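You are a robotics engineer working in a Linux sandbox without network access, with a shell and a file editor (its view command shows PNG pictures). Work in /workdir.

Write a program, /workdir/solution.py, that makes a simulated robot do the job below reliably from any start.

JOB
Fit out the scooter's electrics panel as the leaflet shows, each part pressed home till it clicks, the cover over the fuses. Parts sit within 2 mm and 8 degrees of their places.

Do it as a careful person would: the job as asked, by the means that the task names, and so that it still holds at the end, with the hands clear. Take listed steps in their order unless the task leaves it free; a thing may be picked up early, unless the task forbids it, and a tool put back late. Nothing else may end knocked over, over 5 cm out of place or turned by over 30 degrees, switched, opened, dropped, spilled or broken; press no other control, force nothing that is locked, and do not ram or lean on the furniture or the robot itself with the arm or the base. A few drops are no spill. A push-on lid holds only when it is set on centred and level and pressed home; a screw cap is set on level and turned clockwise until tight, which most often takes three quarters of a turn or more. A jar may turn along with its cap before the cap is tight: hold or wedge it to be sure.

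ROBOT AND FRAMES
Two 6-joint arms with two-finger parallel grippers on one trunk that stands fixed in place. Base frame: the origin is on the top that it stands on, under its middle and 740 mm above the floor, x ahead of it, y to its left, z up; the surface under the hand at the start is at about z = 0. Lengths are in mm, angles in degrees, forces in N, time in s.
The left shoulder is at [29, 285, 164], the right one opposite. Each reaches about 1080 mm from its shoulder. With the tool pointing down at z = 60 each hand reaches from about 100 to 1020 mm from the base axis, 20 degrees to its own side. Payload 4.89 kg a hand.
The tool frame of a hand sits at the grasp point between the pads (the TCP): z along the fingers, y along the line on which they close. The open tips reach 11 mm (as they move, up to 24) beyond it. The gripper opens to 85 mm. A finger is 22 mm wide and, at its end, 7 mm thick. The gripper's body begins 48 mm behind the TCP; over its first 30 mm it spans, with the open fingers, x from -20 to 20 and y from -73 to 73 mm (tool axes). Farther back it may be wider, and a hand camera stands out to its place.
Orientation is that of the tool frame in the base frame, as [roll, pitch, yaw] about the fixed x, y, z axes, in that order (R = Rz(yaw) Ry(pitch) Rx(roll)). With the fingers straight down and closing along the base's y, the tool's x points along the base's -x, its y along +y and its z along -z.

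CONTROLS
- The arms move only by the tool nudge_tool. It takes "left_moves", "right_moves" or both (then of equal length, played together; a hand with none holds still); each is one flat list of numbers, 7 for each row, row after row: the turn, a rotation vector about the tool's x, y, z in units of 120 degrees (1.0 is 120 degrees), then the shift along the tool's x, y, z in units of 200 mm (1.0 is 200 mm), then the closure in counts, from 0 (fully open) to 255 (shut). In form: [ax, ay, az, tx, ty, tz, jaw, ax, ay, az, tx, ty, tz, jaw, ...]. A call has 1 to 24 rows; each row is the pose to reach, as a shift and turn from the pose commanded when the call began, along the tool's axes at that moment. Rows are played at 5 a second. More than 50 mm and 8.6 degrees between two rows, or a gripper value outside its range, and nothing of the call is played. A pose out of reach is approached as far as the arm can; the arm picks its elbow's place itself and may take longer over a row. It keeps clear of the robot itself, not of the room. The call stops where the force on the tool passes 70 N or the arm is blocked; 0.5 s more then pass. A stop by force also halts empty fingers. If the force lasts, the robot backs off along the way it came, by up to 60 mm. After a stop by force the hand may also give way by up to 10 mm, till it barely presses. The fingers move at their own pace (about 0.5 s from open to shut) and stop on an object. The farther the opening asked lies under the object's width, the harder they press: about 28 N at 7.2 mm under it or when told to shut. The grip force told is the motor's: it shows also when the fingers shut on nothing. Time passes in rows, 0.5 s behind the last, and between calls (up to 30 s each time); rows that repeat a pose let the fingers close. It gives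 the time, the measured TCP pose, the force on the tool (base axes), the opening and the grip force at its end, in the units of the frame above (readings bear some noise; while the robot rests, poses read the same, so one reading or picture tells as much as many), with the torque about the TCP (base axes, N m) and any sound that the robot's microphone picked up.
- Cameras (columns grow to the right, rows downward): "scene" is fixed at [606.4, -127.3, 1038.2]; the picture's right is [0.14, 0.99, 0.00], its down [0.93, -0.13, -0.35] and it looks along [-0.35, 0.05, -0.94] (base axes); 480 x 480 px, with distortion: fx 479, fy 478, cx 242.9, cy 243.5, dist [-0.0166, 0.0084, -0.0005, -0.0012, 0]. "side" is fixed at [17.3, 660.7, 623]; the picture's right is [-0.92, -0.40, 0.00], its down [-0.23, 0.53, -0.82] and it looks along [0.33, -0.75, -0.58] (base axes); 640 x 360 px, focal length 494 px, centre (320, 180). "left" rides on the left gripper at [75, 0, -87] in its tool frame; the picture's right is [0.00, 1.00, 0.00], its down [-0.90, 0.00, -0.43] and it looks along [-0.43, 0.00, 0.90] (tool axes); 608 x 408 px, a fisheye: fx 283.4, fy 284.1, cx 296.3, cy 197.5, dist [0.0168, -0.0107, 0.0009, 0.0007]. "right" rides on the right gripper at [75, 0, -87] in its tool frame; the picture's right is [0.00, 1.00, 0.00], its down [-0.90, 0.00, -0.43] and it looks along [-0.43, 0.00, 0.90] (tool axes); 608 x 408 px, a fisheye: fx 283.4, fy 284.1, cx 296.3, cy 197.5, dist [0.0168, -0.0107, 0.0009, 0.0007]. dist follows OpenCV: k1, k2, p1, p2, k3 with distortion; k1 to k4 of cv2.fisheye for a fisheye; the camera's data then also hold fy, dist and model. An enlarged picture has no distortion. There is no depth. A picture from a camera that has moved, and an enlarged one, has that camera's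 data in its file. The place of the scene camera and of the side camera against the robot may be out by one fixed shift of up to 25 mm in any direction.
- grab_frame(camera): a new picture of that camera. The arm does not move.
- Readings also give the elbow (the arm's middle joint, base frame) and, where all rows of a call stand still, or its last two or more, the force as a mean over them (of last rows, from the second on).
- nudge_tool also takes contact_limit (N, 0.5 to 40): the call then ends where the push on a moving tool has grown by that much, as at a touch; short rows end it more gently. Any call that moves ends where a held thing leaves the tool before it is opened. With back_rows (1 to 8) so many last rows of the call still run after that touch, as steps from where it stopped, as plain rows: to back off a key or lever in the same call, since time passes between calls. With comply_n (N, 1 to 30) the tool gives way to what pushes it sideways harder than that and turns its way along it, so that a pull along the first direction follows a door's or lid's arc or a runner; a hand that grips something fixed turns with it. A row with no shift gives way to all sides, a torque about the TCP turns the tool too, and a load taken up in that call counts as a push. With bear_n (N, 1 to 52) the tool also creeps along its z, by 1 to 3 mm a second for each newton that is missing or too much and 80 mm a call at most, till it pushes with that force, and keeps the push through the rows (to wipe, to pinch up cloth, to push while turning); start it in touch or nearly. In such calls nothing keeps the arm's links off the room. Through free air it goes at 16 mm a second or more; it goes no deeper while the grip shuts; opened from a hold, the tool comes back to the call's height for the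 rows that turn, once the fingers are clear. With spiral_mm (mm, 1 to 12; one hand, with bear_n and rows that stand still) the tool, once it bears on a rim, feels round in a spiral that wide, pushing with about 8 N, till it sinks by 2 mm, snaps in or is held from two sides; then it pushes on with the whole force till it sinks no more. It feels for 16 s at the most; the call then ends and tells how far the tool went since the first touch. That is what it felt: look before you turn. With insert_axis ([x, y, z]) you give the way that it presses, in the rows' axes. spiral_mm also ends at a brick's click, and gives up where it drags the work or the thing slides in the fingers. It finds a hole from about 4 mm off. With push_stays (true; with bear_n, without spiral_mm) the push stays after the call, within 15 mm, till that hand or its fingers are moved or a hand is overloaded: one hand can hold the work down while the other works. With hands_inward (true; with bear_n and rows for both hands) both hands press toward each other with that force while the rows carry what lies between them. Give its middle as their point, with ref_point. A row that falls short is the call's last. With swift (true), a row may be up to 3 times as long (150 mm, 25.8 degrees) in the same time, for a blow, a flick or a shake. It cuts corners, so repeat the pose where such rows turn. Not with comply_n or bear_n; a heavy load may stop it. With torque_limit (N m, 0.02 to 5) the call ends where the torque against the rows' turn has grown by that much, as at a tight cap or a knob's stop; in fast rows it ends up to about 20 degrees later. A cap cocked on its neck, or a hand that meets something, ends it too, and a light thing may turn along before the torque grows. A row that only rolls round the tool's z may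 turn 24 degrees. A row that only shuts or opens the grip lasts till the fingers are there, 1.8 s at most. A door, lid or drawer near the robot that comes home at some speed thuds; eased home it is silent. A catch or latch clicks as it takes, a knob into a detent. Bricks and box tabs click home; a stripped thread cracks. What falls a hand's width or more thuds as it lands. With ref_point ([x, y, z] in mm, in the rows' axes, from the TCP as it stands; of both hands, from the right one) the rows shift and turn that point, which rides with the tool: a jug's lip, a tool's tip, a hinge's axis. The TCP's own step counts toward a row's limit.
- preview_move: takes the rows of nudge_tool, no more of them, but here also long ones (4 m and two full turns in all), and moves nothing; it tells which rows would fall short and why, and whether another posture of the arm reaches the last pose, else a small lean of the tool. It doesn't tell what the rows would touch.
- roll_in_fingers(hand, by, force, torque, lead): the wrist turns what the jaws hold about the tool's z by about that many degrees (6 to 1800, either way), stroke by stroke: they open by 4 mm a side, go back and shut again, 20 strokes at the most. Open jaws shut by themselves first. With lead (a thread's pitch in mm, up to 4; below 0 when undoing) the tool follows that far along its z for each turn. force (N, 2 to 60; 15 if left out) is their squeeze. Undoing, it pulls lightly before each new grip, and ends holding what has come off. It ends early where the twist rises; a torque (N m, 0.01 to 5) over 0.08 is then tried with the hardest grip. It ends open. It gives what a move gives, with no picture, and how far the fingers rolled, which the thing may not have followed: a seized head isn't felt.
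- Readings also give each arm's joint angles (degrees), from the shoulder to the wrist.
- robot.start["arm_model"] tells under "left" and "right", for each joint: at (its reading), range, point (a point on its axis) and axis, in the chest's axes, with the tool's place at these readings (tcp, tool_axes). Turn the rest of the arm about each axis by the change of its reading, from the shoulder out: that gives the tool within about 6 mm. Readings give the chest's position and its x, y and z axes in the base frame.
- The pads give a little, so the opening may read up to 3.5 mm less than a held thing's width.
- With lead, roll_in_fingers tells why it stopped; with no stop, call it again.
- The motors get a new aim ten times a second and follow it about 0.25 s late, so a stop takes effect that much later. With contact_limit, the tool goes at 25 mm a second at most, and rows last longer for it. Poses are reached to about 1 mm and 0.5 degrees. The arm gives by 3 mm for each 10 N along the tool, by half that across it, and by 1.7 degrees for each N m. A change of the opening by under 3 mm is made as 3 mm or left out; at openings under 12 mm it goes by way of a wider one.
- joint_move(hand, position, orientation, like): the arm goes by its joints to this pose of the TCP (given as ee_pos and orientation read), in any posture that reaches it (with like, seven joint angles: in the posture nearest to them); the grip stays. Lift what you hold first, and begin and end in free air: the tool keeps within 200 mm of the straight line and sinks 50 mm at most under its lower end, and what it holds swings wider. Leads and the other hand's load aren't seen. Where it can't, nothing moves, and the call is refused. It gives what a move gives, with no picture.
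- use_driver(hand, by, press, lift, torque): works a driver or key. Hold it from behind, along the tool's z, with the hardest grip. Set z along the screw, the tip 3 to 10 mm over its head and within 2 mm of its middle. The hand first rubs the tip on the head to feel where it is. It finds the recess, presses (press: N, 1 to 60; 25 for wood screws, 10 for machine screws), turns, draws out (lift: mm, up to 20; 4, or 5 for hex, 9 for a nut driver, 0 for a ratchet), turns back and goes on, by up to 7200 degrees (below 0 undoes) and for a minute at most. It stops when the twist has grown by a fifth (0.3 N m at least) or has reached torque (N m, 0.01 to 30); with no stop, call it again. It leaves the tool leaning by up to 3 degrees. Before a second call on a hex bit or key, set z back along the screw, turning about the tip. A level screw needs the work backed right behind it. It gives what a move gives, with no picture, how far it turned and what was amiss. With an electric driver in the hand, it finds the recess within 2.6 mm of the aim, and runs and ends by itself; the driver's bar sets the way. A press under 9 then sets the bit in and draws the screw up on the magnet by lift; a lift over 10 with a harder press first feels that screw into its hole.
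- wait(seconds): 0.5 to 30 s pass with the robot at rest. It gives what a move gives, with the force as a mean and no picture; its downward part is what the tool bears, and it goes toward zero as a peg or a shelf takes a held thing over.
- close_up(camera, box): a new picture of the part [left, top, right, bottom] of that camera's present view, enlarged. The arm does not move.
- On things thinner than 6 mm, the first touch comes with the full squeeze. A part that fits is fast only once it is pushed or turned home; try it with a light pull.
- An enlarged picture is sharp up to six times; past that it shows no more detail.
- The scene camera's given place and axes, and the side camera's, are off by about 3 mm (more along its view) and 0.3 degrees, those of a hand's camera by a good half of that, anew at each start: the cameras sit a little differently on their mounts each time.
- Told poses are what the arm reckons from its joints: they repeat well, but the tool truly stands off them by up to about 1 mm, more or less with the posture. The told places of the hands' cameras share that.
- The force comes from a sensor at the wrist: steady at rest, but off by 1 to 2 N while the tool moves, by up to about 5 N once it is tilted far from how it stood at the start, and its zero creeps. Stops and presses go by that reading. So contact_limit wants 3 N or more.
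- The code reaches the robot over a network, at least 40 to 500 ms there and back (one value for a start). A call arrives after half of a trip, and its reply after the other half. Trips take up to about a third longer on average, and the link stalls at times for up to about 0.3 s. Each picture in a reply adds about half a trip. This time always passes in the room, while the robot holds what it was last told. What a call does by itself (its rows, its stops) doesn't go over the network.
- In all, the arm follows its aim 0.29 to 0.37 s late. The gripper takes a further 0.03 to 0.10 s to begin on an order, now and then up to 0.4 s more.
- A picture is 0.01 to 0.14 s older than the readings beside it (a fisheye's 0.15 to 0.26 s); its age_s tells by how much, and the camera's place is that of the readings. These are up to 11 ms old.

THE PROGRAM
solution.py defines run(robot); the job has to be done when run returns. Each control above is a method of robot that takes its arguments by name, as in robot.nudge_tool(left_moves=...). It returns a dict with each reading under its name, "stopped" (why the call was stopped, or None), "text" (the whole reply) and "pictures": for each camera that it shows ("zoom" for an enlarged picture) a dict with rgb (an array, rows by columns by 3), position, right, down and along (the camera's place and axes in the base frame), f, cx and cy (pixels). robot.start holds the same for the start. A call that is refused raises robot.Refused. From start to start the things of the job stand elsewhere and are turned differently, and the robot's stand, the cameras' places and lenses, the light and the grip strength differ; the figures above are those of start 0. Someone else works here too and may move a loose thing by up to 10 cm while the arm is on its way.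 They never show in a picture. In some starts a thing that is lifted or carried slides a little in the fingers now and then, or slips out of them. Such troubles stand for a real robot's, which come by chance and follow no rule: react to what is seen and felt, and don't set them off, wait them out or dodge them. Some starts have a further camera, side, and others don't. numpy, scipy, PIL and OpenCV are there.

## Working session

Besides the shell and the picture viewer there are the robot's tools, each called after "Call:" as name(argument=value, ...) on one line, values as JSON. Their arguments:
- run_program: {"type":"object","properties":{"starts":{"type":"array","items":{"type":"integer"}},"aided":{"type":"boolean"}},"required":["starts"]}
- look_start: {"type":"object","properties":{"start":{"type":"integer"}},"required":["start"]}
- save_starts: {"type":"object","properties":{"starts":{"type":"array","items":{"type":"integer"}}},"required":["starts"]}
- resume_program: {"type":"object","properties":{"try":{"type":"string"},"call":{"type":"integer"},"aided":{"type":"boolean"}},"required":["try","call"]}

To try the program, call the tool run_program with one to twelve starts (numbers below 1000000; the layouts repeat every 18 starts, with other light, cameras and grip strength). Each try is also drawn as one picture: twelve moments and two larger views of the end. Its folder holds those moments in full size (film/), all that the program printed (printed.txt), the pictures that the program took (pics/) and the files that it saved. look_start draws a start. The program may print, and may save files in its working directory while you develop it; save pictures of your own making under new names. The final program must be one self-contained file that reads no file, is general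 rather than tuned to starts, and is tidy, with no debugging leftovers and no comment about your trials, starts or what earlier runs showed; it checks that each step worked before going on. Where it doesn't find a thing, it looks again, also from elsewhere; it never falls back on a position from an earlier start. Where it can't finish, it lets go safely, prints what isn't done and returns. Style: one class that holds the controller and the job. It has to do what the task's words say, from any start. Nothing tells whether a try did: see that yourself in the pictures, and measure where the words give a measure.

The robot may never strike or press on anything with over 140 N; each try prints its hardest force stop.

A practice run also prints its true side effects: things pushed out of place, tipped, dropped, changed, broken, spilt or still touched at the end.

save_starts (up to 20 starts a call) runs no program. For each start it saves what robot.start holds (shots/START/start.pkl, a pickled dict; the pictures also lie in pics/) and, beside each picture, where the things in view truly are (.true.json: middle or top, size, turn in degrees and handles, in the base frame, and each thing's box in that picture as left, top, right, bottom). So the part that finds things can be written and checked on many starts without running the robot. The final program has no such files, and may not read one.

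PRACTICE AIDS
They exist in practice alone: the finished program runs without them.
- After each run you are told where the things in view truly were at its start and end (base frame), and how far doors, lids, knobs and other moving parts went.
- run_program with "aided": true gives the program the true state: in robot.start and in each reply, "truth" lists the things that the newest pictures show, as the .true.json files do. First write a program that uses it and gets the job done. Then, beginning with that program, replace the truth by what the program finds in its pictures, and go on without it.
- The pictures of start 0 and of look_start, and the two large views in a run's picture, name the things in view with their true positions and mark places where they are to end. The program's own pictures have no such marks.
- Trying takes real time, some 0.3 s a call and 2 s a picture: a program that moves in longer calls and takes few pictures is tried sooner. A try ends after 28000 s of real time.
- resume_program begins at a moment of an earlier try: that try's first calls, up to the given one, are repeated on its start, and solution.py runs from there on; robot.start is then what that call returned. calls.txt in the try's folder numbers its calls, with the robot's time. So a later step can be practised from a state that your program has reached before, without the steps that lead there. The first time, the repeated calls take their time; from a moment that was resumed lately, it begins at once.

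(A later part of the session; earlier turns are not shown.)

```bash
cd /workdir && cat src/f_job.py
```

```text
class Setback(Exception):
    """A step has not worked."""


class Lost(Setback):
    """A part is nowhere to be seen."""


class PanelJob:
    """The controller and the job."""

    def __init__(self, robot):
        self.robot, self.now = robot, dict(robot.start)
        self.arms = {hand: arm_of(robot.start, hand) for hand in SIDE}
        self.lenses = {hand: view_of(robot.start["pictures"][hand]) for hand in SIDE}
        self.jaws = dict.fromkeys(SIDE, OPEN)
        self.mounts = {hand: np.zeros(3) for hand in SIDE}
        self.clicked = self.popped = False
        # The room. Till the leaflet is found, all that lies ahead counts as being as tall as it.
        self.panel = self.leaflet = self.block = self.edges = None
        self.tall_things = [(shift(500, 0, 130), np.array([380.0, 900, 130]), 0.0)]
        self.table_tones = {}
        # The parts: those seen lying about, the one in a hand, those in their seats, and hints at those gone astray.
        self.loose, self.hold, self.fitted, self.leads = {}, None, {}, {}
        # What is not to be repeated: places looked from, poses that failed, and parts laid down or missed.
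        self.eyes, self.shunned, self.regripped, self.missed = [], [], [], []

    # ------------------------------------------------------------ moving

    def call(self, control, **arguments):
        """Uses one of the robot's controls, and notes the readings and the sounds."""
        try:
            reply = getattr(self.robot, control)(**arguments)
        except self.robot.Refused as refusal:
            raise Setback(f"{control} was refused: {refusal}") from None
        self.now.update(reply)
        self.clicked |= "snap" in reply["text"] or "click" in reply["text"]
        self.popped |= "pop" in reply["text"]
        return reply

    def tool(self, hand):
        rotation = Rotation.from_euler("xyz", self.now[hand + "_orientation"], degrees=True)
        return pose_of(rotation.as_matrix(), self.now[hand + "_ee_pos"])

    def joints(self, hand):
        return np.delete(np.array(self.now[hand + "_joint angles"], float), 2)

    def opening(self, hand):
        return float(np.clip(self.now[hand + "_opening"], 0, OPEN))

    def play(self, hand, poses, **options):
        """One call's rows. A part that has left the fingers meanwhile is given up as lost."""
        back, counts = inverse(self.tool(hand)), np.clip((85.7 - self.jaws[hand]) / 0.3387, 0, 255)
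        rows = [(*rotation_vector(back @ pose) / 120, *(back @ pose)[:3, 3] / 200, counts) for pose in poses]
        reply = self.call("nudge_tool", **{hand + "_moves": np.ravel(rows).tolist()}, **options)
        if self.hold and self.hold.hand == hand and self.opening(hand) < 3:
            self.leads[self.hold.name], self.hold = self.tool(hand)[:3, 3] * [1, 1, 0], None
            raise Setback("it has left the fingers")
        return reply

    def follow(self, hand, poses, **options):
        """Takes the tool through poses that lie a row apart, and checks that it arrives."""
        poses = [*poses, poses[-1]]
        while poses:
            here = self.tool(hand)
            rows = list(itertools.takewhile(lambda pose: apart(here, pose)[1] < 150, poses[:24]))
            stopped, poses = self.play(hand, rows, **options)["stopped"], poses[len(rows):]
            if np.greater(apart(self.tool(hand), rows[-1]), (2.5 if stopped else 12, 6)).any():
                self.play(hand, [self.tool(hand)] * 3)
                self.shunned.append((hand, rows[-1]))
                raise Setback(f"the {hand} arm did not get through")

    def glide(self, hand, goal, **options):
        """Moves the tool in a straight line."""
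        here = self.tool(hand)
        count = int(np.max(np.divide(apart(here, goal), ROW))) + 1
        self.follow(hand, [between(here, goal, (k + 1) / count) for k in range(count)], **options)

    def settle(self, hand, goal, **options):
        """Moves the tool in a straight line and takes out what error remains."""
        self.glide(hand, goal, **options)
        for _ in range(2):
            if not self.now["stopped"] and np.greater(apart(self.tool(hand), goal), (0.35, 0.3)).any():
                self.glide(hand, goal, **options)

    def rise(self, hand, height):
        self.glide(hand, shift(z=height) @ self.tool(hand))

    def set_jaws(self, hand, opening):
        self.jaws[hand] = opening
        self.play(hand, [self.tool(hand)] * 3)

    def travel(self, hand, goal, opening=None):
        """Takes a hand to a pose on a clear way, with the other hand parked.

        The jaws are first brought to `opening`, at a place where they have room for that.
        """
        other = OTHER[hand]
        if apart(self.tool(other), PARK[other])[0] > 20:
            self.follow(other, self.route(other, PARK[other]))
        if opening is not None and abs(opening - self.opening(hand)) > 1.5:
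            widths, room = np.linspace(*sorted((opening, self.opening(hand))), 4), self.room()
            fingers = [solid for width in widths for solid in finger_solids(width)]
            places = (shift(z=height) @ self.tool(hand) for height in (0, 30, 60, 120))
            self.travel(hand, next((place for place in places
                                    if self.crowding(hand, shift(z=-8) @ place, fingers, room) < np.inf), PARK[hand]))
            self.set_jaws(hand, opening)
        if np.greater(apart(self.tool(hand), goal), (2, 1)).any():
            self.follow(hand, self.route(hand, goal))

    # ------------------------------------------------------------ keeping clear

    def whereabouts(self):
        return {**{name: found.pose for name, found in self.loose.items()},
                **{name: self.panel @ seat for name, seat in self.fitted.items()}}

    def flat_things(self, without=None, margin=1.5, sockets=SOCKETS):
        """Obstacles for the panel, the fuse block, the leaflet's foot and the parts."""
        if self.block is None:
            return []
        things = (widened(placed(self.panel, PANEL_BULK) + placed(self.block, BLOCK), margin)
                  + widened(placed(self.panel, sockets), min(margin, 0))
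                  + widened(placed(self.leaflet @ SHEET_LEAN, [SHEET_FOOT]), margin))
        for name, pose in self.whereabouts().items():
            if name != without:
                hull = placed(pose, hull_of(PARTS[name]))
                things += widened(hull, margin) if name in self.fitted else grown(hull, max(margin, 0))
        return things

    def room(self, without=None, travelling=False):
        """For each hand, what it has to keep clear of; the table comes first."""
        things = TABLE + self.flat_things(without) + grown(self.tall_things, 8) + grown(POST, 4)
        if travelling:
            things += grown(TABLE, 28)
        if self.edges:
            ahead, left, right = np.add(self.edges, 500)
            things += [(pose, np.full(3, 500.0), 0.0)
                       for pose in (shift(ahead, 0, 400), shift(400, left, 400), shift(400, -right, 400))]
        room = {}
        for hand, arm in self.arms.items():
            joints = self.joints(hand) if travelling else arm_joints(arm, PARK[hand])
            room[OTHER[hand]] = stacked(things + grown(trunk_obstacles(arm, joints) + limb_obstacles(arm, joints), 20))
        return room

    def gaps(self, hand, joints, tool, fingers, room):
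        """The gaps to each obstacle from the fingers, and from the hand and the arm."""
        arm, hand_body = self.arms[hand], hand_balls(tool, 2 * fingers[-3].centre[1])
        own = stacked(grown(trunk_obstacles(arm, joints), 25))
        wide = [ball_gaps(np.vstack([hand_body, arm_balls(arm, joints)]), room[hand]).min(axis=1),
                ball_gaps(hand_body, own).min(axis=1), box_gaps(tool, fingers, own)]
        return box_gaps(tool, fingers, room[hand]), np.concatenate(wide)

    def crowding(self, hand, tool, fingers, room):
        """The cost of a tool pose; endless where it is out of reach or meets something."""
        joints = arm_joints(self.arms[hand], tool, spare=7.0)
        if joints is None:
            return np.inf
        fine, wide = self.gaps(hand, joints, tool, fingers, room)
        if min(fine.min(), wide.min()) < 0:
            return np.inf
        return (np.maximum(1 - fine[1:] / 4, 0) ** 2).sum() + 1.5 * max(1 - wide.min() / 15, 0) ** 2

    def route(self, hand, goal):
        """The tool poses on a short way to a goal that keeps the hand and what it holds clear.

        A part is carried over the bare table as far as may be, where it is best to pick up again.
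        """
        arm, start, fingers = self.arms[hand], self.tool(hand), finger_solids(self.opening(hand))
        hold = self.hold if self.hold and self.hold.hand == hand else None
        room, first, last = self.room(travelling=True), self.joints(hand), arm_joints(arm, goal, spare=1.0)
        bypass = [shift(*apply(self.panel, place) - (tool @ hold.pose)[:3, 3]) @ tool
                  for place in BYPASS for tool in (start, between(start, goal, 0.5), goal)] if hold else []

        def margins(joints, tool):
            carried = [box_gaps(tool @ hold.pose, hull_of(PARTS[hold.name]), room[hand])] if hold else []
            return np.concatenate([*self.gaps(hand, joints, tool, fingers, room), *carried])

        def free(joints):
            return posture_holds(arm, joints) and (margins(joints, arm_frames(arm, joints)[3]) >= least).all()

        def passable(a, b):
            steps = joint_path(arm, a, b)
            return all((margins(*step) >= least).all() for step in steps[::-3] + steps)

        def by_stopovers(strays):
            stops, weights = np.array([first, last, *filter(free, stopovers(arm, first, last, bypass, strays))]), 1.0
            if hold:
                places = np.array([(arm_frames(arm, joints)[3] @ hold.pose)[:3, 3] for joints in stops])
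                weights += 4 * share_over(places, placed(self.panel, PANEL_BULK) + placed(self.block, BLOCK[:1]), 25)
            return shortest_way(stops, weights, passable)

        def by_trees(rounds):
            return straightened(grown_way(first, last, free, rounds), passable)

        searches = (by_stopovers, 0, 14), (by_stopovers, 120, 14), (by_trees, 500, 12), (by_trees, 1000, 3)
        for search, effort, spare in searches if last is not None else ():
            least = np.minimum(np.minimum(margins(first, start), margins(last, goal)) - 1.5, spare)
            if legs := [joint_path(arm, a, b) for a, b in itertools.pairwise(search(effort))]:
                return [tool for leg in legs for _, tool in leg + leg[-1:]][:-2] + [goal]
        self.shunned.append((hand, goal))
        raise Setback("there is no clear way")

    # ------------------------------------------------------------ planning grips

    def dislike(self, hand, tool):
        """The cost that a pose has from the failures at it or above it."""
        return SHUNNED_COST * sum(side == hand and np.linalg.norm(pose[:2, 3] - tool[:2, 3]) < 25
                                  and apart(pose, tool)[1] < 12 for side, pose in self.shunned)

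    def access(self, hand, tool, width, room):
        """The cost of bringing the fingers straight down to a pose and away, and how much wider they may open."""
        if not from_above(tool, width):
            return np.inf, 0
        best = np.inf, 0
        for slack, extra in ((13, 0.0), (7, 0.6), (4.5, 1.5)):
            cost = extra + 0.7 * (np.degrees(np.arccos(min(1.0, -tool[2, 2]))) / 60) ** 2
            for height, weight in ((0, 1.0), (20, 0.3), (HOVER + 5, 0.3)):
                if cost < best[0]:
                    cost += weight * self.crowding(hand, shift(z=height) @ tool, finger_sweep(width, slack), room)
            best = min(best, (cost, slack))
        return best[0] + self.dislike(hand, tool), best[1]

    def pick_option(self, name, hand, grasp, pose, room):
        """What it costs to take a part that lies at `pose` in one way; it should be in view of the hand's camera."""
        tool = levelled(PARTS[name], pose) @ grasp.pose
        cost, slack = self.access(hand, tool, grasp.width, room)
        if cost < np.inf:
            eye, middle = apply(shift(z=HOVER) @ tool, CAMERA), middle_of(PARTS[name], pose)
            sight = np.column_stack([np.linspace(middle, eye, 30), np.zeros(30)])
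            cost += 3.0 * (ball_gaps(sight, room[hand]).min() < -1) + overreach(hand, middle)
        return Record(hand=hand, grasp=grasp, tool=tool, held=inverse(tool) @ pose, slack=slack, cost=cost + grasp.cost)

    def pick_options(self, name, pose, room):
        options = [self.pick_option(name, hand, grasp, pose, room) for hand in SIDE for grasp in grasps_of(name)]
        return sorted((option for option in options if option.cost < np.inf), key=lambda option: option.cost)

    def seat_option(self, name, hand, held, width, room):
        """The best way to seat a part that has the pose `held` in the tool's frame."""
        options = [(self.access(hand, shift(z=0.6) @ self.panel @ seat @ inverse(held), width, room), seat)
                   for seat in seats_of(PARTS[name])]
        (cost, slack), seat = min(options, key=lambda option: option[0])
        # A fuse that is held by its flat faces slides and swings between the pads under a slanting push.
        return Record(pose=seat, slack=slack, cost=cost + 8 * (width < 10 and abs(held[2, 2]) < 0.8))

    def good_rests(self, name, near, room):
        """(cost, pose) of places on the table; the best are those from which a part can go straight to its seat."""
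        seatable = [(self.seat_option(name, hand, inverse(grasp.pose), grasp.width, room).cost, hand, grasp)
                    for hand in SIDE for grasp in grasps_of(name) if grasp.pose[2, 2] < -0.45 and grasp.cost < 1.15]
        seatable.sort(key=lambda option: option[0] + option[2].cost)
        spots, rests = free_spots(PARTS[name], near, room), []
        for stance in stances(PARTS[name]):
            if PARTS[name].kind == "fuse" and stance.pose[2, 2] > 0.5:  # It does not stay standing on its blades.
                continue
            usable = [(cost, hand, grasp) for cost, hand, grasp in seatable
                      if cost < np.inf and from_above(stance.pose @ grasp.pose, grasp.width)][:6]
            for spot, yaw in itertools.product(spots, range(0, 360, 30)):
                pose = shift(*spot) @ turn("z", yaw) @ stance.pose
                cost = min([DEAD_END_COST] + [cost + self.pick_option(name, hand, grasp, pose, room).cost
                                              for cost, hand, grasp in usable])
                rests.append((cost + max(0, stance.tallness - 1) ** 1.5 + np.linalg.norm(spot - near[:2]) / 400, pose))
        return sorted(rests, key=lambda rest: rest[0])

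    def rest_option(self, name, hand, held, width, rests, room):
        """The best way to lay a held part down for a new grip."""
        part, best = PARTS[name], Record(cost=np.inf)
        level = turn("z", -bearing(held[int(abs(held[1, 2]) < 0.7)]) * part.solids[0].round)
        for (outlook, rest), way in itertools.product(rests, ways_of(part)):
            if outlook < best.cost:
                cost, slack = self.access(hand, shift(z=0.5) @ rest @ way @ level @ inverse(held), width, room)
                if cost + outlook < best.cost:
                    best = Record(pose=rest @ way @ level, slack=slack, cost=cost + outlook)
        return best

    def plan_pick(self, name):
        """The best way to take a part: one that seats it at once, or else one that lays it down better."""
        pose, room = self.loose[name].pose, self.room(name)
        options, best, least = self.pick_options(name, pose, room), None, np.inf
        for option in options:
            if option.cost < least:
                cost = option.cost + self.seat_option(name, option.hand, option.held, option.grasp.width, room).cost
                if cost < least:
                    best, least, option.direct = option, cost, True
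        regrip = REGRIP_COST * (1 + self.regripped.count(name))
        if options and least > options[0].cost + regrip + 2:
            rests = self.good_rests(name, pose[:3, 3], room)
            for option in options[:30]:
                if rests and option.cost + rests[0][0] + regrip < least:
                    rest = self.rest_option(name, option.hand, option.held, option.grasp.width, rests, room)
                    if option.cost + rest.cost + regrip < least:
                        best, least, option.direct = option, option.cost + rest.cost + regrip, False
        if best:
            best.total = least
        return best

    def drag_ways(self, name, room):
        """(cost, shift) of the ways along which a part may be drawn to where it has more room."""
        part, pose, things = PARTS[name], levelled(PARTS[name], self.loose[name].pose), room["left"]
        bottom, ways = bounds(part.solids, pose)[0][2], []
        tops = things.poses[:, 2, 3] + (np.abs(things.poses[:, 2, :3]) * things.half).sum(axis=1) + things.radius
        walls, needs = tops > bottom + 2.5, np.clip(12 + 0.6 * (tops - bottom), 15, 70)

        def gaps(way):
            return np.min([box_gaps(shift(*way) @ pose, hull_of(part), stack) for stack in room.values()], axis=0)

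        least = np.minimum(gaps([0, 0, 0]), 2) - 1
        for angle in range(0, 360, 15):
            fall = 0.0
            for length in (5, 10, 16, 24, 34, 46, 60, 75, 90):
                way = length * turn("z", angle)[:3, 0]
                left = gaps(way)
                if (left < least)[walls].any() or fall > 3 and length > 60:
                    break
                beyond = middle_of(part, pose) + way * (1 + 6 / length)
                plumb = np.array([[*beyond[:2], z, 0] for z in np.arange(bottom, -2, -1)])
                fall = max(fall, np.argmax(ball_gaps(plumb, things)[~walls].min(axis=0) < 0))
                ways.append((6 * (np.maximum(1 - left / needs, 0)[walls] ** 2).sum() + length / 60 + fall / 7, way))
        return sorted((option for option in ways if np.linalg.norm(option[1]) > 8), key=lambda option: option[0])

    def plan_drag(self, name):
        """The best way to move a part into the open with the shut finger tips: from behind it, or else on top of it."""
        part, pose, room, plans = PARTS[name], self.loose[name].pose, self.room(name), []

        def cost_at(hand, tool, way=(0, 0, 0)):
            return self.crowding(hand, shift(*way) @ tool, finger_sweep(0, 0), room)

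        def within_reach(poses, on_top):
            touches = (Record(cost=cost + cost_at(hand, tool) + self.dislike(hand, tool), hand=hand, tool=tool,
                              on_top=on_top) for cost, tool in poses for hand in SIDE)
            return itertools.islice((touch for touch in touches if touch.cost < np.inf
                                     and cost_at(touch.hand, touch.tool, (0, 0, HOVER)) < np.inf), 150)

        tops = list(within_reach([(cost + 3, tool) for cost, tool in fingertip_poses(part, pose)], True))
        for merit, way in self.drag_ways(name, room)[:40]:
            if len(plans) > 11:
                break
            touches = tops + list(within_reach(pushing_poses(part, pose, way), False))
            length = np.linalg.norm(way)
            for touch in sorted(touches, key=lambda touch: touch.cost):
                # A part follows the tips on its top only by about half, and not far.
                stroke = way + (min(0.8 * length, 15) if touch.on_top else 3) * unit(way)
                steps = [share * stroke for share in (1, 0.5, 0.25, 0.75)] + [stroke + [0, 0, HOVER]]
                if all(cost_at(touch.hand, touch.tool, step) < np.inf for step in steps):
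                    picks = self.pick_options(name, shift(*way) @ pose, room)
                    total = (touch.cost + merit + touch.on_top * max(length - 24, 0) / 15
                             + min([DEAD_END_COST] + [pick.cost for pick in picks]) / 2)
                    plans.append(Record(**vars(touch), way=way, stroke=stroke, total=total))
                    break
        return min(plans, key=lambda plan: plan.total, default=None)
```

```bash
cd /workdir && cat src/g_look.py
```

```text
    # ------------------------------------------------------------ looking

    def view(self, hand, picture):
        view, tool = view_of(picture), self.tool(hand)
        view.pose[:3, 3] -= tool[:3, :3] @ self.mounts[hand]
        view.blinds = hand_blinds(tool, self.opening(hand))
        return view

    def look(self, hand):
        return self.view(hand, self.call("grab_frame", camera=hand)["pictures"][hand])

    def zoom(self, hand, point, radius):
        lens = self.lenses[hand]
        lens.pose = self.tool(hand) @ MOUNT
        size, half = np.array(lens.rgb.shape[1::-1]), min(max(51.0, radius * scale_at(lens, point)), 200.0)
        middle = np.clip(project(lens, point), half, size - half)
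        frame = [*map(float, middle - half), *map(float, middle + half)]
        return self.view(hand, self.call("close_up", camera=hand, box=frame)["pictures"]["zoom"])

    def calibrate(self, hand):
        """Finds from the open pads how far the hand's camera sits off its told place."""
        tool, pads = self.tool(hand), [pad_lines(self.opening(hand))]
        view = self.zoom(hand, tool[:3, 3], 62)
        view.blinds, starts = [], itertools.product((-2.5, 0, 2.5), (-1, 1), (-2.5, 0, 2.5))
        best = max((fit([view], pads, tool @ shift(*start), [3, 3, 3, 0, 0, 0], tool, reach=2) for start in starts),
                   key=lambda found: found.score)
        if best.score > 0.6:
            self.mounts[hand] += (inverse(tool) @ best.pose)[:3, 3]

    def bulk(self, hand):
        """What stands between a hand's camera and the table, besides its own fingers."""
        things = POST + limb_obstacles(self.arms[OTHER[hand]], self.joints(OTHER[hand]))
        return things + [piece for side, arm in self.arms.items() for piece in trunk_obstacles(arm, self.joints(side))]

    def table_chart(self, hand, view, **extent):
        """A chart of what a view shows of the table, as far as its bounds are known."""
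        chart = chart_of(view, grown(self.bulk(hand), 2), **extent)
        chart.seen &= chart.steep
        chart.table = self.table_tones[hand] if hand in self.table_tones else table_tone(chart)
        if self.edges:
            x, y, (ahead, left, right) = chart.points[..., 0], chart.points[..., 1], np.subtract(self.edges, 10)
            chart.seen &= (x > 20) & (x < ahead) & (y < left) & (-y < right) & ~shadow(chart, self.tall_things, 6)
        return chart

    def survey(self):
        """Finds the panel, the leaflet, the fuse block and the table's edges, and then the parts."""
        for hand in SIDE:
            self.rise(hand, max(350 - self.tool(hand)[2, 3], 0))
        views, charts = [], []
        for aside in (0, -70, 70):
            for hand, station in STATIONS:
                self.travel(hand, shift(aside) @ station)
                if not self.mounts[hand].any():
                    self.calibrate(hand)
                views.append(self.look(hand))
                charts.append(self.table_chart(hand, views[-1]))
                self.table_tones[hand] = charts[-1].table
            guesses = faces(charts, "grey", shift(z=PANEL_TOP), 2 * PANEL[0].half[:2],
                            pose_grid(range(200, 560, 15), range(-300, 301, 15), range(-90, 90, 12)))
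            panel = fixture(views, PANEL, itertools.islice(guesses, 2), (0, 180))
            if panel.score > 0.4:
                break
        else:
            raise Setback("the panel is not to be seen")
        self.panel = panel.pose
        for chart in charts:
            chart.seen &= ~shadow(chart, placed(self.panel, PANEL_BULK), 2)
        leaflet = next(faces(charts, "white", SHEET_LEAN @ shift(z=100) @ turn("y", 90), (200, 420),
                             pose_grid(range(380, 760, 12), range(-360, 361, 15), range(-30, 31, 10))))
        sheet = fixture(views, [SHEET], [leaflet @ SHEET_LEAN])
        self.leaflet = sheet.pose @ inverse(SHEET_LEAN) if sheet.score > 0.4 else leaflet
        self.tall_things = leaflet_obstacles(self.leaflet)
        for chart in charts:
            chart.seen &= ~shadow(chart, self.tall_things + placed(self.leaflet @ SHEET_LEAN, [SHEET]), 8)
        self.edges = table_edges(charts)
        guesses = faces(charts, "brown", shift(z=5), 2 * BLOCK[0].half[:2],
                        pose_grid(range(140, 600, 12), range(-500, 501, 20), range(-90, 90, 15)))
        blocks = [fixture(views, BLOCK, [guess]) for guess in itertools.islice(guesses, 4)]
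        self.block = blocks[np.argmax([block.score - 0.03 * rank for rank, block in enumerate(blocks)])].pose
        for hand, station in reversed(STATIONS):
            if len(self.loose) < len(PARTS):
                self.travel(hand, station)
                self.scan(hand, self.look(hand))

    def examine(self, hand, point, radius, without):
        """An enlarged view of a place and its chart; the known things, but for one part, are marked in both."""
        view = self.zoom(hand, point, radius)
        chart = chart_of(view, self.tall_things, footprint(view.pose[:3, 3], point), (radius + 50,) * 2, 1.0)
        others = [thing for thing in self.flat_things(without) + self.bulk(hand)
                  if np.linalg.norm(thing[0][:2, 3] - point[:2]) < radius + 100 + np.linalg.norm(thing[1]) + thing[2]]
        chart.table = view.table = self.table_tones[hand]
        chart.known = shadow(chart, others, 2)
        view.blinds += grown(others, -3) + self.tall_things
        return view, chart

    def scan(self, hand, view):
        """Looks for parts on the table where none is known to lie, and forgets those that have gone."""
        chart = self.table_chart(hand, view)
        self.eyes.append(chart.eye)
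        for name, found in list(self.loose.items()):
            place = shadow(chart, placed(found.pose, PARTS[name].solids[:1]))
            if place.any() and colour_mask(chart, "table")[place].mean() > 0.9:
                self.leads[name] = self.loose.pop(name).pose[:3, 3]
        for name, part in PARTS.items():
            names = [other for other in family_of(name) if other not in self.fitted]
            if names[:1] == [name]:
                colour = part.solids[0].colour
                mask, sizes = colour_mask(chart, colour), (6, 90) if colour in HUES else (10, 200)
                for _ in range(2 * len(names) + 1):
                    for point, radius in blobs(chart, mask & ~shadow(chart, self.flat_things(), 3), *sizes)[:1]:
                        if not self.identify(hand, names, point, radius):
                            mask &= np.linalg.norm(chart.points - point, axis=2) > radius + 2

    def identify(self, hand, names, point, radius):
        """Notes the part, out of some, that lies at a patch of the table. Tells whether there is one."""
        view, chart = self.examine(hand, point, min(radius, 75) + 22, None)
        ranges = {name: np.clip(radius + 6 - np.median(PARTS[name].solids[0].half), 9, 36) for name in names}
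        sightings = {name: recognise(view, chart, PARTS[name], point, ranges[name]) for name in names}
        name = max(sightings, key=lambda name: sightings[name].score)
        found = sightings[name]
        fixtures = stacked(placed(self.panel, PANEL_BULK) + placed(self.block, BLOCK))
        if found.score < 0.5 or found.share < 0.6 or box_gaps(found.pose, hull_of(PARTS[name]), fixtures).min() < -5:
            if found.score > 0.3 and name not in self.loose:
                self.leads.setdefault(name, point)
            return False
        if name in self.loose and self.loose[name].score > found.score:
            return False
        found.pose = squared(view, PARTS[name], found.pose)
        found.sure = found.score > 0.8 and PARTS[name].kind == "fuse"
        self.loose[name] = found
        return True

    def decoys(self, name):
        """The label on the panel that has a part's colour."""
        return placed(self.panel, [label for label in LABELS if label.colour == PARTS[name].solids[0].colour])

    def suspects(self, hand, view, name):
        """Points where a part may lie that is not found on the bare table: on or against the other things."""
        body, eye = PARTS[name].solids[0], view.pose[:3, 3]
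        chart, things = self.table_chart(hand, view, middle=eye, half=(260, 260), cell=1.0), self.flat_things()
        mask, sizes = colour_mask(chart, body.colour, VIVID) & ~shadow(chart, self.decoys(name), 2), (3, 25)
        if body.colour not in HUES:
            on_top = [thing for thing in things if thing[0][2, 3] > PANEL_TOP]
            top = chart.seen & shadow(chart, widened(placed(self.panel, [PANEL_FACE]), -4)) & ~shadow(chart, on_top, 3)
            light = chart.tones[..., 0] - np.median(chart.tones[top, 0] if top.any() else 0)
            mask, sizes = mask & ~shadow(chart, things, 4) | top & (np.abs(light) > 0.28), (8, 130)
        for point, _ in blobs(chart, mask, *sizes):
            ray = np.linspace(footprint(eye, point, 100), point, 101)
            gaps = ball_gaps(np.pad(ray, ((0, 0), (0, 1))), stacked(TABLE + things)).min(axis=0)
            yield ray[np.argmax(gaps < body.half.min())]

    def locate(self, name, point):
        """Looks from above and from two sides for a part that lies on other things or leans on them."""
        part, views, sights = PARTS[name], [], STRAIGHT_DOWN
        slants = np.array([(turn("z", yaw) @ turn("y", 150))[:3, 2] for yaw in range(0, 360, 30)])
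        for _ in range(3):
            if lookout := self.viewpoint(point, 190, sights, name):
                self.travel(*lookout, OPEN)
                views.append(self.examine(lookout[0], point, np.linalg.norm(part.solids[0].half) + 33, name)[0])
                slants = slants[slants[:, :2] @ unit(point - views[-1].pose[:3, 3])[:2] < 0.06]
            sights = slants
        if len(views) < 2:
            return Record(score=0.0)
        found = pinpoint(views, part, point, self.decoys(name), stacked(TABLE + self.flat_things(name, -1.5, RIMS)))
        found.sure = True
        return found

    def viewpoint(self, point, distance, sights=STRAIGHT_DOWN, name=None):
        """A hand and a pose with a clear view of a point along one of `sights`, best from where none has looked yet."""
        room, options, low_things = self.room(), [], self.flat_things(name, -1.5)
        for hand, yaw, tilt in itertools.product(SIDE, range(0, 360, 30), (-35, -10, 5, 20, 35)):
            sight = apply(turn("z", yaw) @ turn("y", tilt) @ DOWN, unit([-0.15, 0, 1]))
            eye = point - distance * sight
            tool = camera_pose(eye, yaw, tilt)
            cost = self.crowding(hand, tool, finger_sweep(OPEN, 0), room) + self.dislike(hand, tool)
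            if cost < np.inf and not hidden(point[None], eye, self.tall_things + POST + self.trunks(hand, tool))[0]:
                cost += (np.abs(arm_joints(self.arms[hand], tool) - self.joints(hand)).max() / 200
                         + 4 * np.linalg.norm(sights - sight, axis=1).min() + overreach(hand, point))
                cost += 3 * hidden(point + offsets_within(7, 7), eye, low_things).mean() * bool(name)
                options.append((cost + sum(np.linalg.norm(eye - old) < 30 for old in self.eyes), hand, tool))
        return min(options, key=lambda option: option[0])[1:] if options else None

    def trunks(self, hand, tool):
        """The bases and upper arms of both sides while one hand is at a pose."""
        return [piece for side, arm in self.arms.items()
                for piece in trunk_obstacles(arm, arm_joints(arm, tool if side == hand else PARK[side]))]

    def lookouts(self, name):
        """Yields the places from which to look for a part, the likeliest first."""
        over_things = [apply(self.panel, [0, 65, 10]), apply(self.panel, [0, -65, 10]), apply(self.block, [0, 0, 10])]
        for place in [*over_things, *STATIONS, *itertools.product((180, 480), (0, -280, 280, -480, 480), [10])]:
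            if name in self.leads:
                yield self.viewpoint(np.array([*self.leads.pop(name)[:2], 10.0]), 290)
            yield self.viewpoint(np.array(place, float), 310) if len(place) == 3 else place

    def find(self, name):
        """Searches for a part. A doubtful sighting is taken only once further looks have shown nothing better."""
        tried, best = [], Record(score=0.0)
        for count, (hand, pose) in enumerate(filter(None, self.lookouts(name))):
            enough = max(0.58 - 0.03 * count, 0.45)
            with contextlib.suppress(Setback):
                self.travel(hand, pose, OPEN)
                view = self.look(hand)
                self.scan(hand, view)
                for point in list(itertools.islice(self.suspects(hand, view, name), 3)):
                    new = all(np.linalg.norm(point[:2] - old[:2]) > 15 for old in tried)
                    if new and name not in self.loose and best.score < enough:
                        tried.append(point)
                        best = max(best, self.locate(name, point), key=lambda found: found.score)
            if name in self.loose or best.score > enough:
                self.loose.setdefault(name, best)
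                return
        raise Lost("it is not to be seen")

    def inspect(self, name):
        """Makes sure from close by which way round a part lies: from straight above, or at a slant for the cover."""
        part, pose = PARTS[name], self.loose[name].pose
        middle, sights = middle_of(part, pose), STRAIGHT_DOWN
        if part.kind == "cover":
            sights = np.array([(turn("z", bearing(pose[:3, 1])) @ turn("x", tilt))[:3, 2] for tilt in (153, 207)])
        if lookout := self.viewpoint(middle, 200, sights, name):
            self.travel(*lookout, OPEN)
            self.eyes.append(apply(lookout[1], CAMERA))
            del self.loose[name]
            rivals = [other for other in family_of(name) if other not in self.fitted]
            self.identify(lookout[0], rivals, middle, part.solids[0].half.max() + 10)
            if name not in self.loose:
                self.leads[name] = middle
                raise Setback("it is not where it was")
        self.loose[name].sure = True
        doubtful = self.missed.count(name) > 1 or self.loose[name].score < 0.55
        if doubtful and (found := self.locate(name, middle)).score > 0.45:
            self.loose[name] = found

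    def track(self, hand, name):
        """Measures, from just above it, where a part lies now."""
        part, known = PARTS[name], self.loose[name].pose
        middle, plain = middle_of(part, known), lies_plainly(part, known)
        view, chart = self.examine(hand, middle, np.linalg.norm(part.solids[0].half) + 22, name)
        poses = [about(middle, turn("z", yaw)) @ known for yaw in (0, -4, 4)]
        guesses = [known, *sweep([view], part.solids, poses, 7 if plain else 3, 0.8)]
        if plain:
            found = max((rested(view, chart, part, pose) for pose in guesses),
                        key=lambda found: found.score + found.edges)
            there = max(found.score, found.edges) > 0.5
        else:
            found = max((fit([view], part.solids, pose, [1.5, 1.5, 0, 0, 0, 3], reach=1.5) for pose in guesses),
                        key=lambda found: found.score)
            found.pose, there = found.pose if found.share > 0.4 else known, found.score > 0.35 or found.share < 0.4
        if not there:
            self.missed.append(name)
            self.shunned.append((hand, self.tool(hand)))
            self.leads[name] = self.loose.pop(name).pose[:3, 3]
            raise Setback("it is not where it was")
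        found.pose, found.sure = squared(view, part, found.pose), True
        self.loose[name] = found

    def measure_hold(self):
        """Finds how the held part sits in the fingers, where it may have slid or swung. Tells whether it could."""
        hold, tool = self.hold, self.tool(self.hold.hand)
        part, pose = PARTS[hold.name], tool @ hold.pose
        body, middle, across = part.solids[0], middle_of(part, pose), tool[:3, 1]
        view = self.zoom(hold.hand, middle, np.linalg.norm(body.half) + 16)
        aside = unit(np.cross(across, middle - view.pose[:3, 3]))
        axes = pose_of(np.array([aside, across, np.cross(aside, across)]).T)
        if part.kind == "fuse":
            # A fuse is too small to show how far off it is or how it has swung.
            starts, spread = [shift(*slide * aside) @ pose for slide in (0, -3, 3)], [2, 1, 0.25, 0.3, 0.5, 0.3]
        else:
            starts = [shift(*apply(axes, [slide, 0, depth])) @ about(middle, spin(pitch * across)) @ pose
                      for slide in (0, -4, 4, -8, 8) for depth in (0, 3) for pitch in (0, -10, 10)]
            starts += lookalikes(part, squared(view, part, pose))
            spread = [2, 1, 3, 0.3, 1.5, 0.3]

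        def merit(found):
            moved = np.linalg.norm(middle_of(part, found.pose) - middle)
            swung = np.degrees(np.linalg.norm(np.cross(found.pose[:3, 2], pose[:3, 2])))
            turned = swung if body.round else apart(found.pose, pose)[1]
            return found.score - min(0.1, 0.025 * max(moved - 1.5, 0)) - 0.01 * turned

        found = max((fit([view], part.solids, start, spread, axes) for start in starts), key=merit)
        if found.score > 0.45:
            hold.pose = inverse(tool) @ squared(view, part, found.pose)
        return found.score > 0.45

    def measure_panel(self):
        """The panel's pose as the holding hand sees it, which is truest for the arm's posture of the moment."""
        part, pose = PARTS[self.hold.name], self.tool(self.hold.hand) @ self.hold.pose
        view = self.zoom(self.hold.hand, middle_of(part, pose) - [0, 0, 15], 75)
        blinds = placed(pose, part.solids) + [thing for name, seat in self.fitted.items()
                                              for thing in placed(self.panel @ seat, hull_of(PARTS[name]))]
        found = max((fit([view], PANEL, shift(x, y) @ self.panel, [3, 3, 0.7, 0, 0, 0.6], blinds=blinds)
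                     for x, y in ((0, 0), (-2, -2), (-2, 2), (2, -2), (2, 2))), key=lambda found: found.score)
        return found.pose if found.score > 0.3 else self.panel

    def seen_in_seat(self, hand, name, least):
        """Tells whether a part shows in its seat with a score of `least`, or else is out of sight."""
        part, pose = PARTS[name], self.panel @ self.fitted[name]
        view, _ = self.examine(hand, middle_of(part, pose), np.linalg.norm(part.solids[0].half) + 16, name)
        found = fit([view], hull_of(part)[:1] if part.kind == "fuse" else part.solids, pose, [2, 2, 1, 0, 0, 2])
        return found.share < 0.3 or found.score > least
```

```bash
cd /workdir && cat src/h_work.py; cat t51.py; cat dev.py
```

```text
    # ------------------------------------------------------------ handling

    def approach(self, name):
        """Brings open fingers over a part. Gives the way to take it, or None where there is none."""
        for _ in range(4):
            plan = self.plan_pick(name)
            if plan is None:
                return None
            self.travel(plan.hand, shift(z=HOVER) @ plan.tool, plan.grasp.width + plan.slack)
            self.track(plan.hand, name)
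            fresh = self.pick_option(name, plan.hand, plan.grasp, self.loose[name].pose, self.room(name))
            if fresh.cost < plan.cost + 3 and np.less(apart(fresh.tool, plan.tool), 15).all():
                fresh.direct = plan.direct
                return fresh
        raise Setback("it lies otherwise than it seemed")

    def pick(self, name, plan):
        """Grips the part under the open fingers, checks its width between them, and lifts it."""
        hand, width = plan.hand, plan.grasp.width
        self.jaws[hand] = width + plan.slack
        self.glide(hand, shift(z=HOVER - 5) @ plan.tool)
        self.loose[name].sure = False
        self.glide(hand, shift(z=5) @ plan.tool, contact_limit=7)
        self.settle(hand, plan.tool, contact_limit=7)
        self.set_jaws(hand, 0)
        self.leads[name] = self.loose.pop(name).pose[:3, 3]
        if not -4 < self.opening(hand) - width < 2:
            self.shunned.append((hand, plan.tool))
            self.set_jaws(hand, width + plan.slack)
            raise Setback("the fingers did not shut on it")
        missed = (inverse(self.tool(hand)) @ plan.tool)[:3, 3] * [1, 0, 1]
        self.hold = Record(name=name, hand=hand, pose=shift(*missed) @ plan.held, width=width, direct=plan.direct,
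                           plan=plan)
        self.rise(hand, HOVER)
        self.measure_hold()

    def touch(self, hand, tool, beyond):
        """Lowers the shut finger tips to a pose and `beyond` it, till they meet something."""
        self.shunned.append((hand, tool))
        self.settle(hand, shift(z=9) @ tool, contact_limit=7)
        self.play(hand, [shift(z=height) @ tool for height in range(7, -beyond - 1, -1)], contact_limit=4)

    def drag(self, name):
        """Pushes or draws a part that the fingers cannot get round into the open."""
        plan = self.plan_drag(name)
        if plan is None:
            del self.loose[name]
            raise Lost("the fingers cannot get at it")
        hand = plan.hand
        self.travel(hand, shift(z=HOVER) @ plan.tool, 0)
        self.leads[name] = self.loose.pop(name).pose[:3, 3] + plan.way
        try:
            self.touch(hand, plan.tool, 5 if plan.on_top else 0)
        except Setback:
            self.missed.append(name)
            raise
        here = shift(z=-2.4 if plan.on_top else 1.3 * bool(self.now["stopped"])) @ self.tool(hand)
        shares = [0, *np.linspace(0, 1, 12), 1, 1 - 2 / np.linalg.norm(plan.stroke)]
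        self.play(hand, [shift(*share * plan.stroke) @ here for share in shares], contact_limit=20)
        self.rise(hand, HOVER)

    def seat_under(self, name):
        """The seat in which a part stands though it is not known to be fitted, or None."""
        for seat in seats_of(PARTS[name]):
            off = inverse(self.panel @ seat) @ self.loose[name].pose
            turned = apart(off, np.eye(4))[1] if not PARTS[name].solids[0].round else 0
            if np.hypot(*off[:2, 3]) < 3.5 and off[2, 3] < 6.5 and off[2, 2] > 0.97 and turned < 15:
                return seat
        return None

    def push_home(self, name, seat):
        """Presses a part that stands in its seat home with the shut finger tips. Tells whether it is home then."""
        room, fingers = self.room(name), finger_sweep(0, 0)
        options = [(cost + self.dislike(hand, tool) + self.crowding(hand, tool, fingers, room)
                    + self.crowding(hand, shift(z=HOVER) @ tool, fingers, room), hand, tool)
                   for cost, tool in fingertip_poses(PARTS[name], self.panel @ seat) if cost < 1.1 for hand in SIDE]
        cost, hand, goal = min(options, key=lambda option: option[0])
        if cost > SHUNNED_COST:
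            return False
        self.travel(hand, shift(z=HOVER) @ goal, 0)
        self.touch(hand, shift(z=2) @ goal, 5)
        home = self.press(hand, goal) or abs(self.tool(hand)[2, 3] - goal[2, 3]) < 2
        self.rise(hand, HOVER)
        return home

    def let_go(self, slack):
        hand, self.hold = self.hold.hand, None
        self.set_jaws(hand, self.opening(hand) + slack)
        self.rise(hand, HOVER)

    def lay_down(self):
        """Lays the held part where the next grip can seat it, or else where it was."""
        hold, room, part = self.hold, self.room(), PARTS[self.hold.name]
        rests = self.good_rests(hold.name, self.tool(hold.hand)[:3, 3], room)
        rest = self.rest_option(hold.name, hold.hand, hold.pose, hold.width, rests, room)
        if rest.cost == np.inf:
            rest = Record(pose=hold.plan.tool @ hold.plan.held, slack=hold.plan.slack)
        self.travel(hold.hand, shift(z=HOVER) @ rest.pose @ inverse(hold.pose))
        sure = self.measure_hold() and part.kind == "fuse" and abs(rest.pose[2, 2]) < 0.5
        goal = rest.pose @ inverse(hold.pose)
        self.glide(hold.hand, shift(z=28) @ goal)
        self.play(hold.hand, [shift(z=z) @ goal for z in (23, 18, 13, 8, 5, *np.arange(3, -16, -1.2))], contact_limit=5)
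        self.loose[hold.name] = Record(pose=rest.pose, score=0.5, sure=sure)
        self.regripped.append(hold.name)
        self.shunned.append((hold.hand, goal))
        self.let_go(rest.slack)

    def press(self, hand, goal):
        """Pushes down to a pose and past it till something clicks, and eases off again. Tells whether it clicked."""
        free, force, self.clicked = np.array(self.now[hand + "_wrist_force"]), np.zeros(3), False
        for step in (max(self.tool(hand)[2, 3] - goal[2, 3] - 5, 2), 4.5, *[3] * 6):
            here, way = self.tool(hand), np.array([*np.clip(0.2 * force[:2], -1, 1), -step])
            reply = self.play(hand, [shift(*share * way) @ here for share in (0.34, 0.67, 1, 1)])
            force, off = self.now[hand + "_wrist_force"] - free, self.tool(hand)[:3, 3] - goal[:3, 3]
            if (self.clicked or reply["stopped"] or off[2] < -3 or np.hypot(*off[:2]) > 4
                    or force[2] > np.interp(off[2], (3.5, 6.5), (36, 13))):
                break
        self.play(hand, [shift(*0.15 * force[:2], max(force[2] - 2, 0) / 3.5) @ self.tool(hand)] * 2)
        return self.clicked

    def insert(self, seat):
        """Plugs the held part in; where it does not go in, tries beside that place."""
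        hold, hand, part = self.hold, self.hold.hand, PARTS[self.hold.name]
        goal = self.panel @ seat.pose @ inverse(hold.pose)
        hold.direct = False
        self.travel(hand, shift(z=SEAT_HOVER) @ goal)
        for along, across, twist in TRIES:
            if twist and not part.solids[0].round:
                continue
            doubtful = not self.measure_hold() and any((along, across, twist))
            slid = np.linalg.norm(middle_of(part, hold.pose) - middle_of(part, hold.plan.held))
            seated = shift(z=2.5) @ self.panel @ seat.pose @ inverse(hold.pose)
            barred = slid > 3 and self.crowding(hand, seated, finger_sweep(hold.width, 0), self.room()) == np.inf
            if doubtful or barred or slid > 13 or abs(self.opening(hand) - hold.width) > 4:
                raise Setback("it has shifted in the fingers")
            panel, stride = self.measure_panel(), 0.75 if part.kind == "fuse" else 1.0
            aside = apply(turn("z", bearing(self.tool(hand)[:3, 1])), [across, along, 0]) * stride
            goal = shift(*aside) @ panel @ seat.pose @ turn("z", twist) @ inverse(hold.pose)
            self.settle(hand, shift(z=SOCKET_DEPTH + 4) @ goal, contact_limit=7)
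            if self.press(hand, goal):
                self.fitted[hold.name] = seat.pose
                self.panel = shift(*(panel @ seat.pose - self.panel @ seat.pose)[:2, 3] / 3) @ self.panel
                self.let_go(seat.slack)
                if not self.seen_in_seat(hand, hold.name, 0.2):
                    self.unseat(hold.name)
                    raise Setback("it has not stayed in its seat")
                return
            self.rise(hand, 10)
            self.glide(hand, shift(z=SEAT_HOVER) @ goal)
        self.shunned.append((hand, goal))
        raise Setback("it does not click home")

    def unseat(self, name):
        """Notes that a fitted part has come out."""
        self.leads[name] = (self.panel @ self.fitted.pop(name))[:3, 3]

    def review(self):
        """Finds out which fitted part was heard to come out: by looking, or else by pressing each one home anew."""
        self.popped = False
        names = [name for name in self.fitted if PARTS[name].kind != "fuse" or "fuse cover" not in self.fitted]
        for name in names:
            if lookout := self.viewpoint(middle_of(PARTS[name], self.panel @ self.fitted[name]), 200, name=name):
                self.travel(*lookout, OPEN)
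                if not self.seen_in_seat(lookout[0], name, 0.4):
                    self.unseat(name)
        if all(name in self.fitted for name in names):
            for name in names:
                if not self.push_home(name, self.fitted[name]):
                    self.unseat(name)

    def recover(self):
        """Lifts a hand that has got stuck low down."""
        for hand in SIDE:
            if self.tool(hand)[2, 3] < 75:
                with contextlib.suppress(Setback):
                    self.rise(hand, 35)

    # ------------------------------------------------------------ the job

    def advance(self, name):
        """Takes the next step with a part."""
        hold = self.hold
        if hold:
            seat = self.seat_option(hold.name, hold.hand, hold.pose, hold.width, self.room())
            if hold.name == name and hold.direct and seat.cost < np.inf:
                self.insert(seat)
            else:
                self.lay_down()
        elif self.popped:
            self.review()
        elif name not in self.loose:
            self.find(name)
        elif not self.loose[name].sure:
            self.inspect(name)
        elif (seat := self.seat_under(name)) is not None and self.push_home(name, seat):
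            del self.loose[name]
            self.fitted[name] = seat
        elif plan := self.approach(name):
            self.pick(name, plan)
        else:
            self.drag(name)

    def fit_part(self, name):
        """Works on a part till it is fitted, is lost, or no step leads any further."""
        self.shunned, self.regripped, standstills = [], [], 0
        for _ in range(45):
            began = self.now["t"]
            try:
                self.advance(name)
            except (Setback, ValueError, cv2.error) as setback:  # The latter two: a picture with nothing to measure.
                print(f"{name}: {setback}")
                self.recover()
                standstills += self.now["t"] == began
                if isinstance(setback, Lost) or standstills > 10:
                    return
            if name in self.fitted and not self.popped:
                return

    def stand_down(self):
        """Puts away what is still held and takes both hands clear."""
        for _ in range(4):
            try:
                if self.hold:
                    self.lay_down()
                for hand in SIDE:
                    self.travel(hand, PARK[hand])
                return
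            except Setback:
                self.recover()

    def run(self):
        """Surveys the table, fits the parts in the leaflet's order, and tells what is left undone."""
        try:
            self.survey()
        except Setback as setback:
            print(f"Nothing is done: {setback}.")
            return
        failures = dict.fromkeys(PARTS, 0)
        for _ in range(4 * len(PARTS)):
            due = [name for name in PARTS if name not in self.fitted]
            if any(PARTS[name].kind == "fuse" for name in due):
                due = [name for name in due if PARTS[name].kind != "cover"]
            # The leaflet's order is left only for a part that has failed three times; it gets one more turn at the end.
            name = min(due, key=lambda name: max(failures[name], 2), default=None)
            if name is None or failures[name] > 3:
                break
            self.fit_part(name)
            failures[name] += name not in self.fitted
        self.stand_down()
        for name in PARTS:
            if name not in self.fitted:
                print(f"Not done: the {name} is not fitted.")


def run(robot):
    PanelJob(robot).run()
from dev import *
J=job('024_start412',604); name='blue fuse'; room=J.room(name)
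for clear in (0,1):
    if clear: J.shunned=[]
    seatable = [(J.seat_option(name, hand, inverse(grasp.pose), grasp.width, room).cost, hand, grasp)
                    for hand in SIDE for grasp in grasps_of(name) if grasp.pose[2, 2] < -0.45 and grasp.cost < 1.15]
    seatable.sort(key=lambda option: option[0] + option[2].cost)
    print(len(seatable))
    for st in stances(PARTS[name]):
        print('stance',st.pose[2,:3],st.tallness)
        for c,h,g in [s for s in seatable if s[0]<np.inf and from_above(st.pose@s[2].pose,s[2].width)][:7]: print('   ',h,round(c,2),round(g.cost,2),g.width,g.pose[:3,2],g.pose[:3,0])
    print(free_spots(PARTS[name],J.loose[name].pose[:3,3],room))
    print([(round(c,1),p[:3,3].round()) for c,p in J.good_rests(name,J.loose[name].pose[:3,3],room)[:4]])
import pickle,glob,time,sys,json
open('/tmp/all.py','w').write(''.join(open(f).read() for f in sorted(glob.glob('/workdir/src/[a-h]_*.py')))); exec(compile(open('/tmp/all.py').read(),'/tmp/all.py','exec'))
from mont import mont
np.set_printoptions(precision=2,suppress=True,linewidth=170)
def shots(path): return pickle.load(open(path+'/shots.pkl','rb'))
def bgr(a): return np.ascontiguousarray(a[...,::-1])
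def old_blinds(tool,opening):
    return placed(tool,finger_solids(opening)+[box((40,130,45),-93),box((75,75,60),-150)])
def prep(v):
    if not hasattr(v,'blinds'): v.blinds=hand_blinds(v.tool,v.opening)
    return v
def draw(v,solids,pose,blinds=(),im=None,col=(0,255,0),crop=None,size=300):
    im=bgr(v.rgb).copy() if im is None else im
    e=outline(v,solids,pose,blinds)
    if crop:
        c=project(v,apply(pose,solids[0].centre)); r=crop*scale_at(v,pose[:3,3]); k=size/2/r
        M=np.array([[k,0,size/2-k*c[0]],[0,k,size/2-k*c[1]]]); im=cv2.warpAffine(im,M,(size,size),flags=cv2.INTER_CUBIC); px=e.pixels*k+M[:,2]
    else: px=e.pixels
    for p,w in zip(px,e.weights): cv2.circle(im,tuple(np.round(p*16).astype(int)),14,col if w>.9 else (255,255,0),-1,cv2.LINE_AA,4)
    return im
RUNS={int(p.split('start')[1]):p for p in glob.glob('/workdir/runs/00[67]_start*')}
def vw(run,n):
    v=pickle.load(open('/workdir/runs/%s/v%03d.pkl'%(run,n),'rb')); v.rgb=cv2.imdecode(v.rgb,1); return v
def gam(im,g=0.6): return np.uint8(255*(im/255.)**g)
def job(run,n):
    J=PanelJob.__new__(PanelJob); vars(J).update(pickle.load(open('/workdir/runs/%s/s%03d.pkl'%(run,n),'rb')))
    J.popped=J.clicked=False
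    if not hasattr(J,'leaflet'): J.leaflet=J.tall_things[0][0]@inverse(SHEET_LEAN@shift(5,0,152)); J.tall_things=leaflet_obstacles(J.leaflet)
    return J
```

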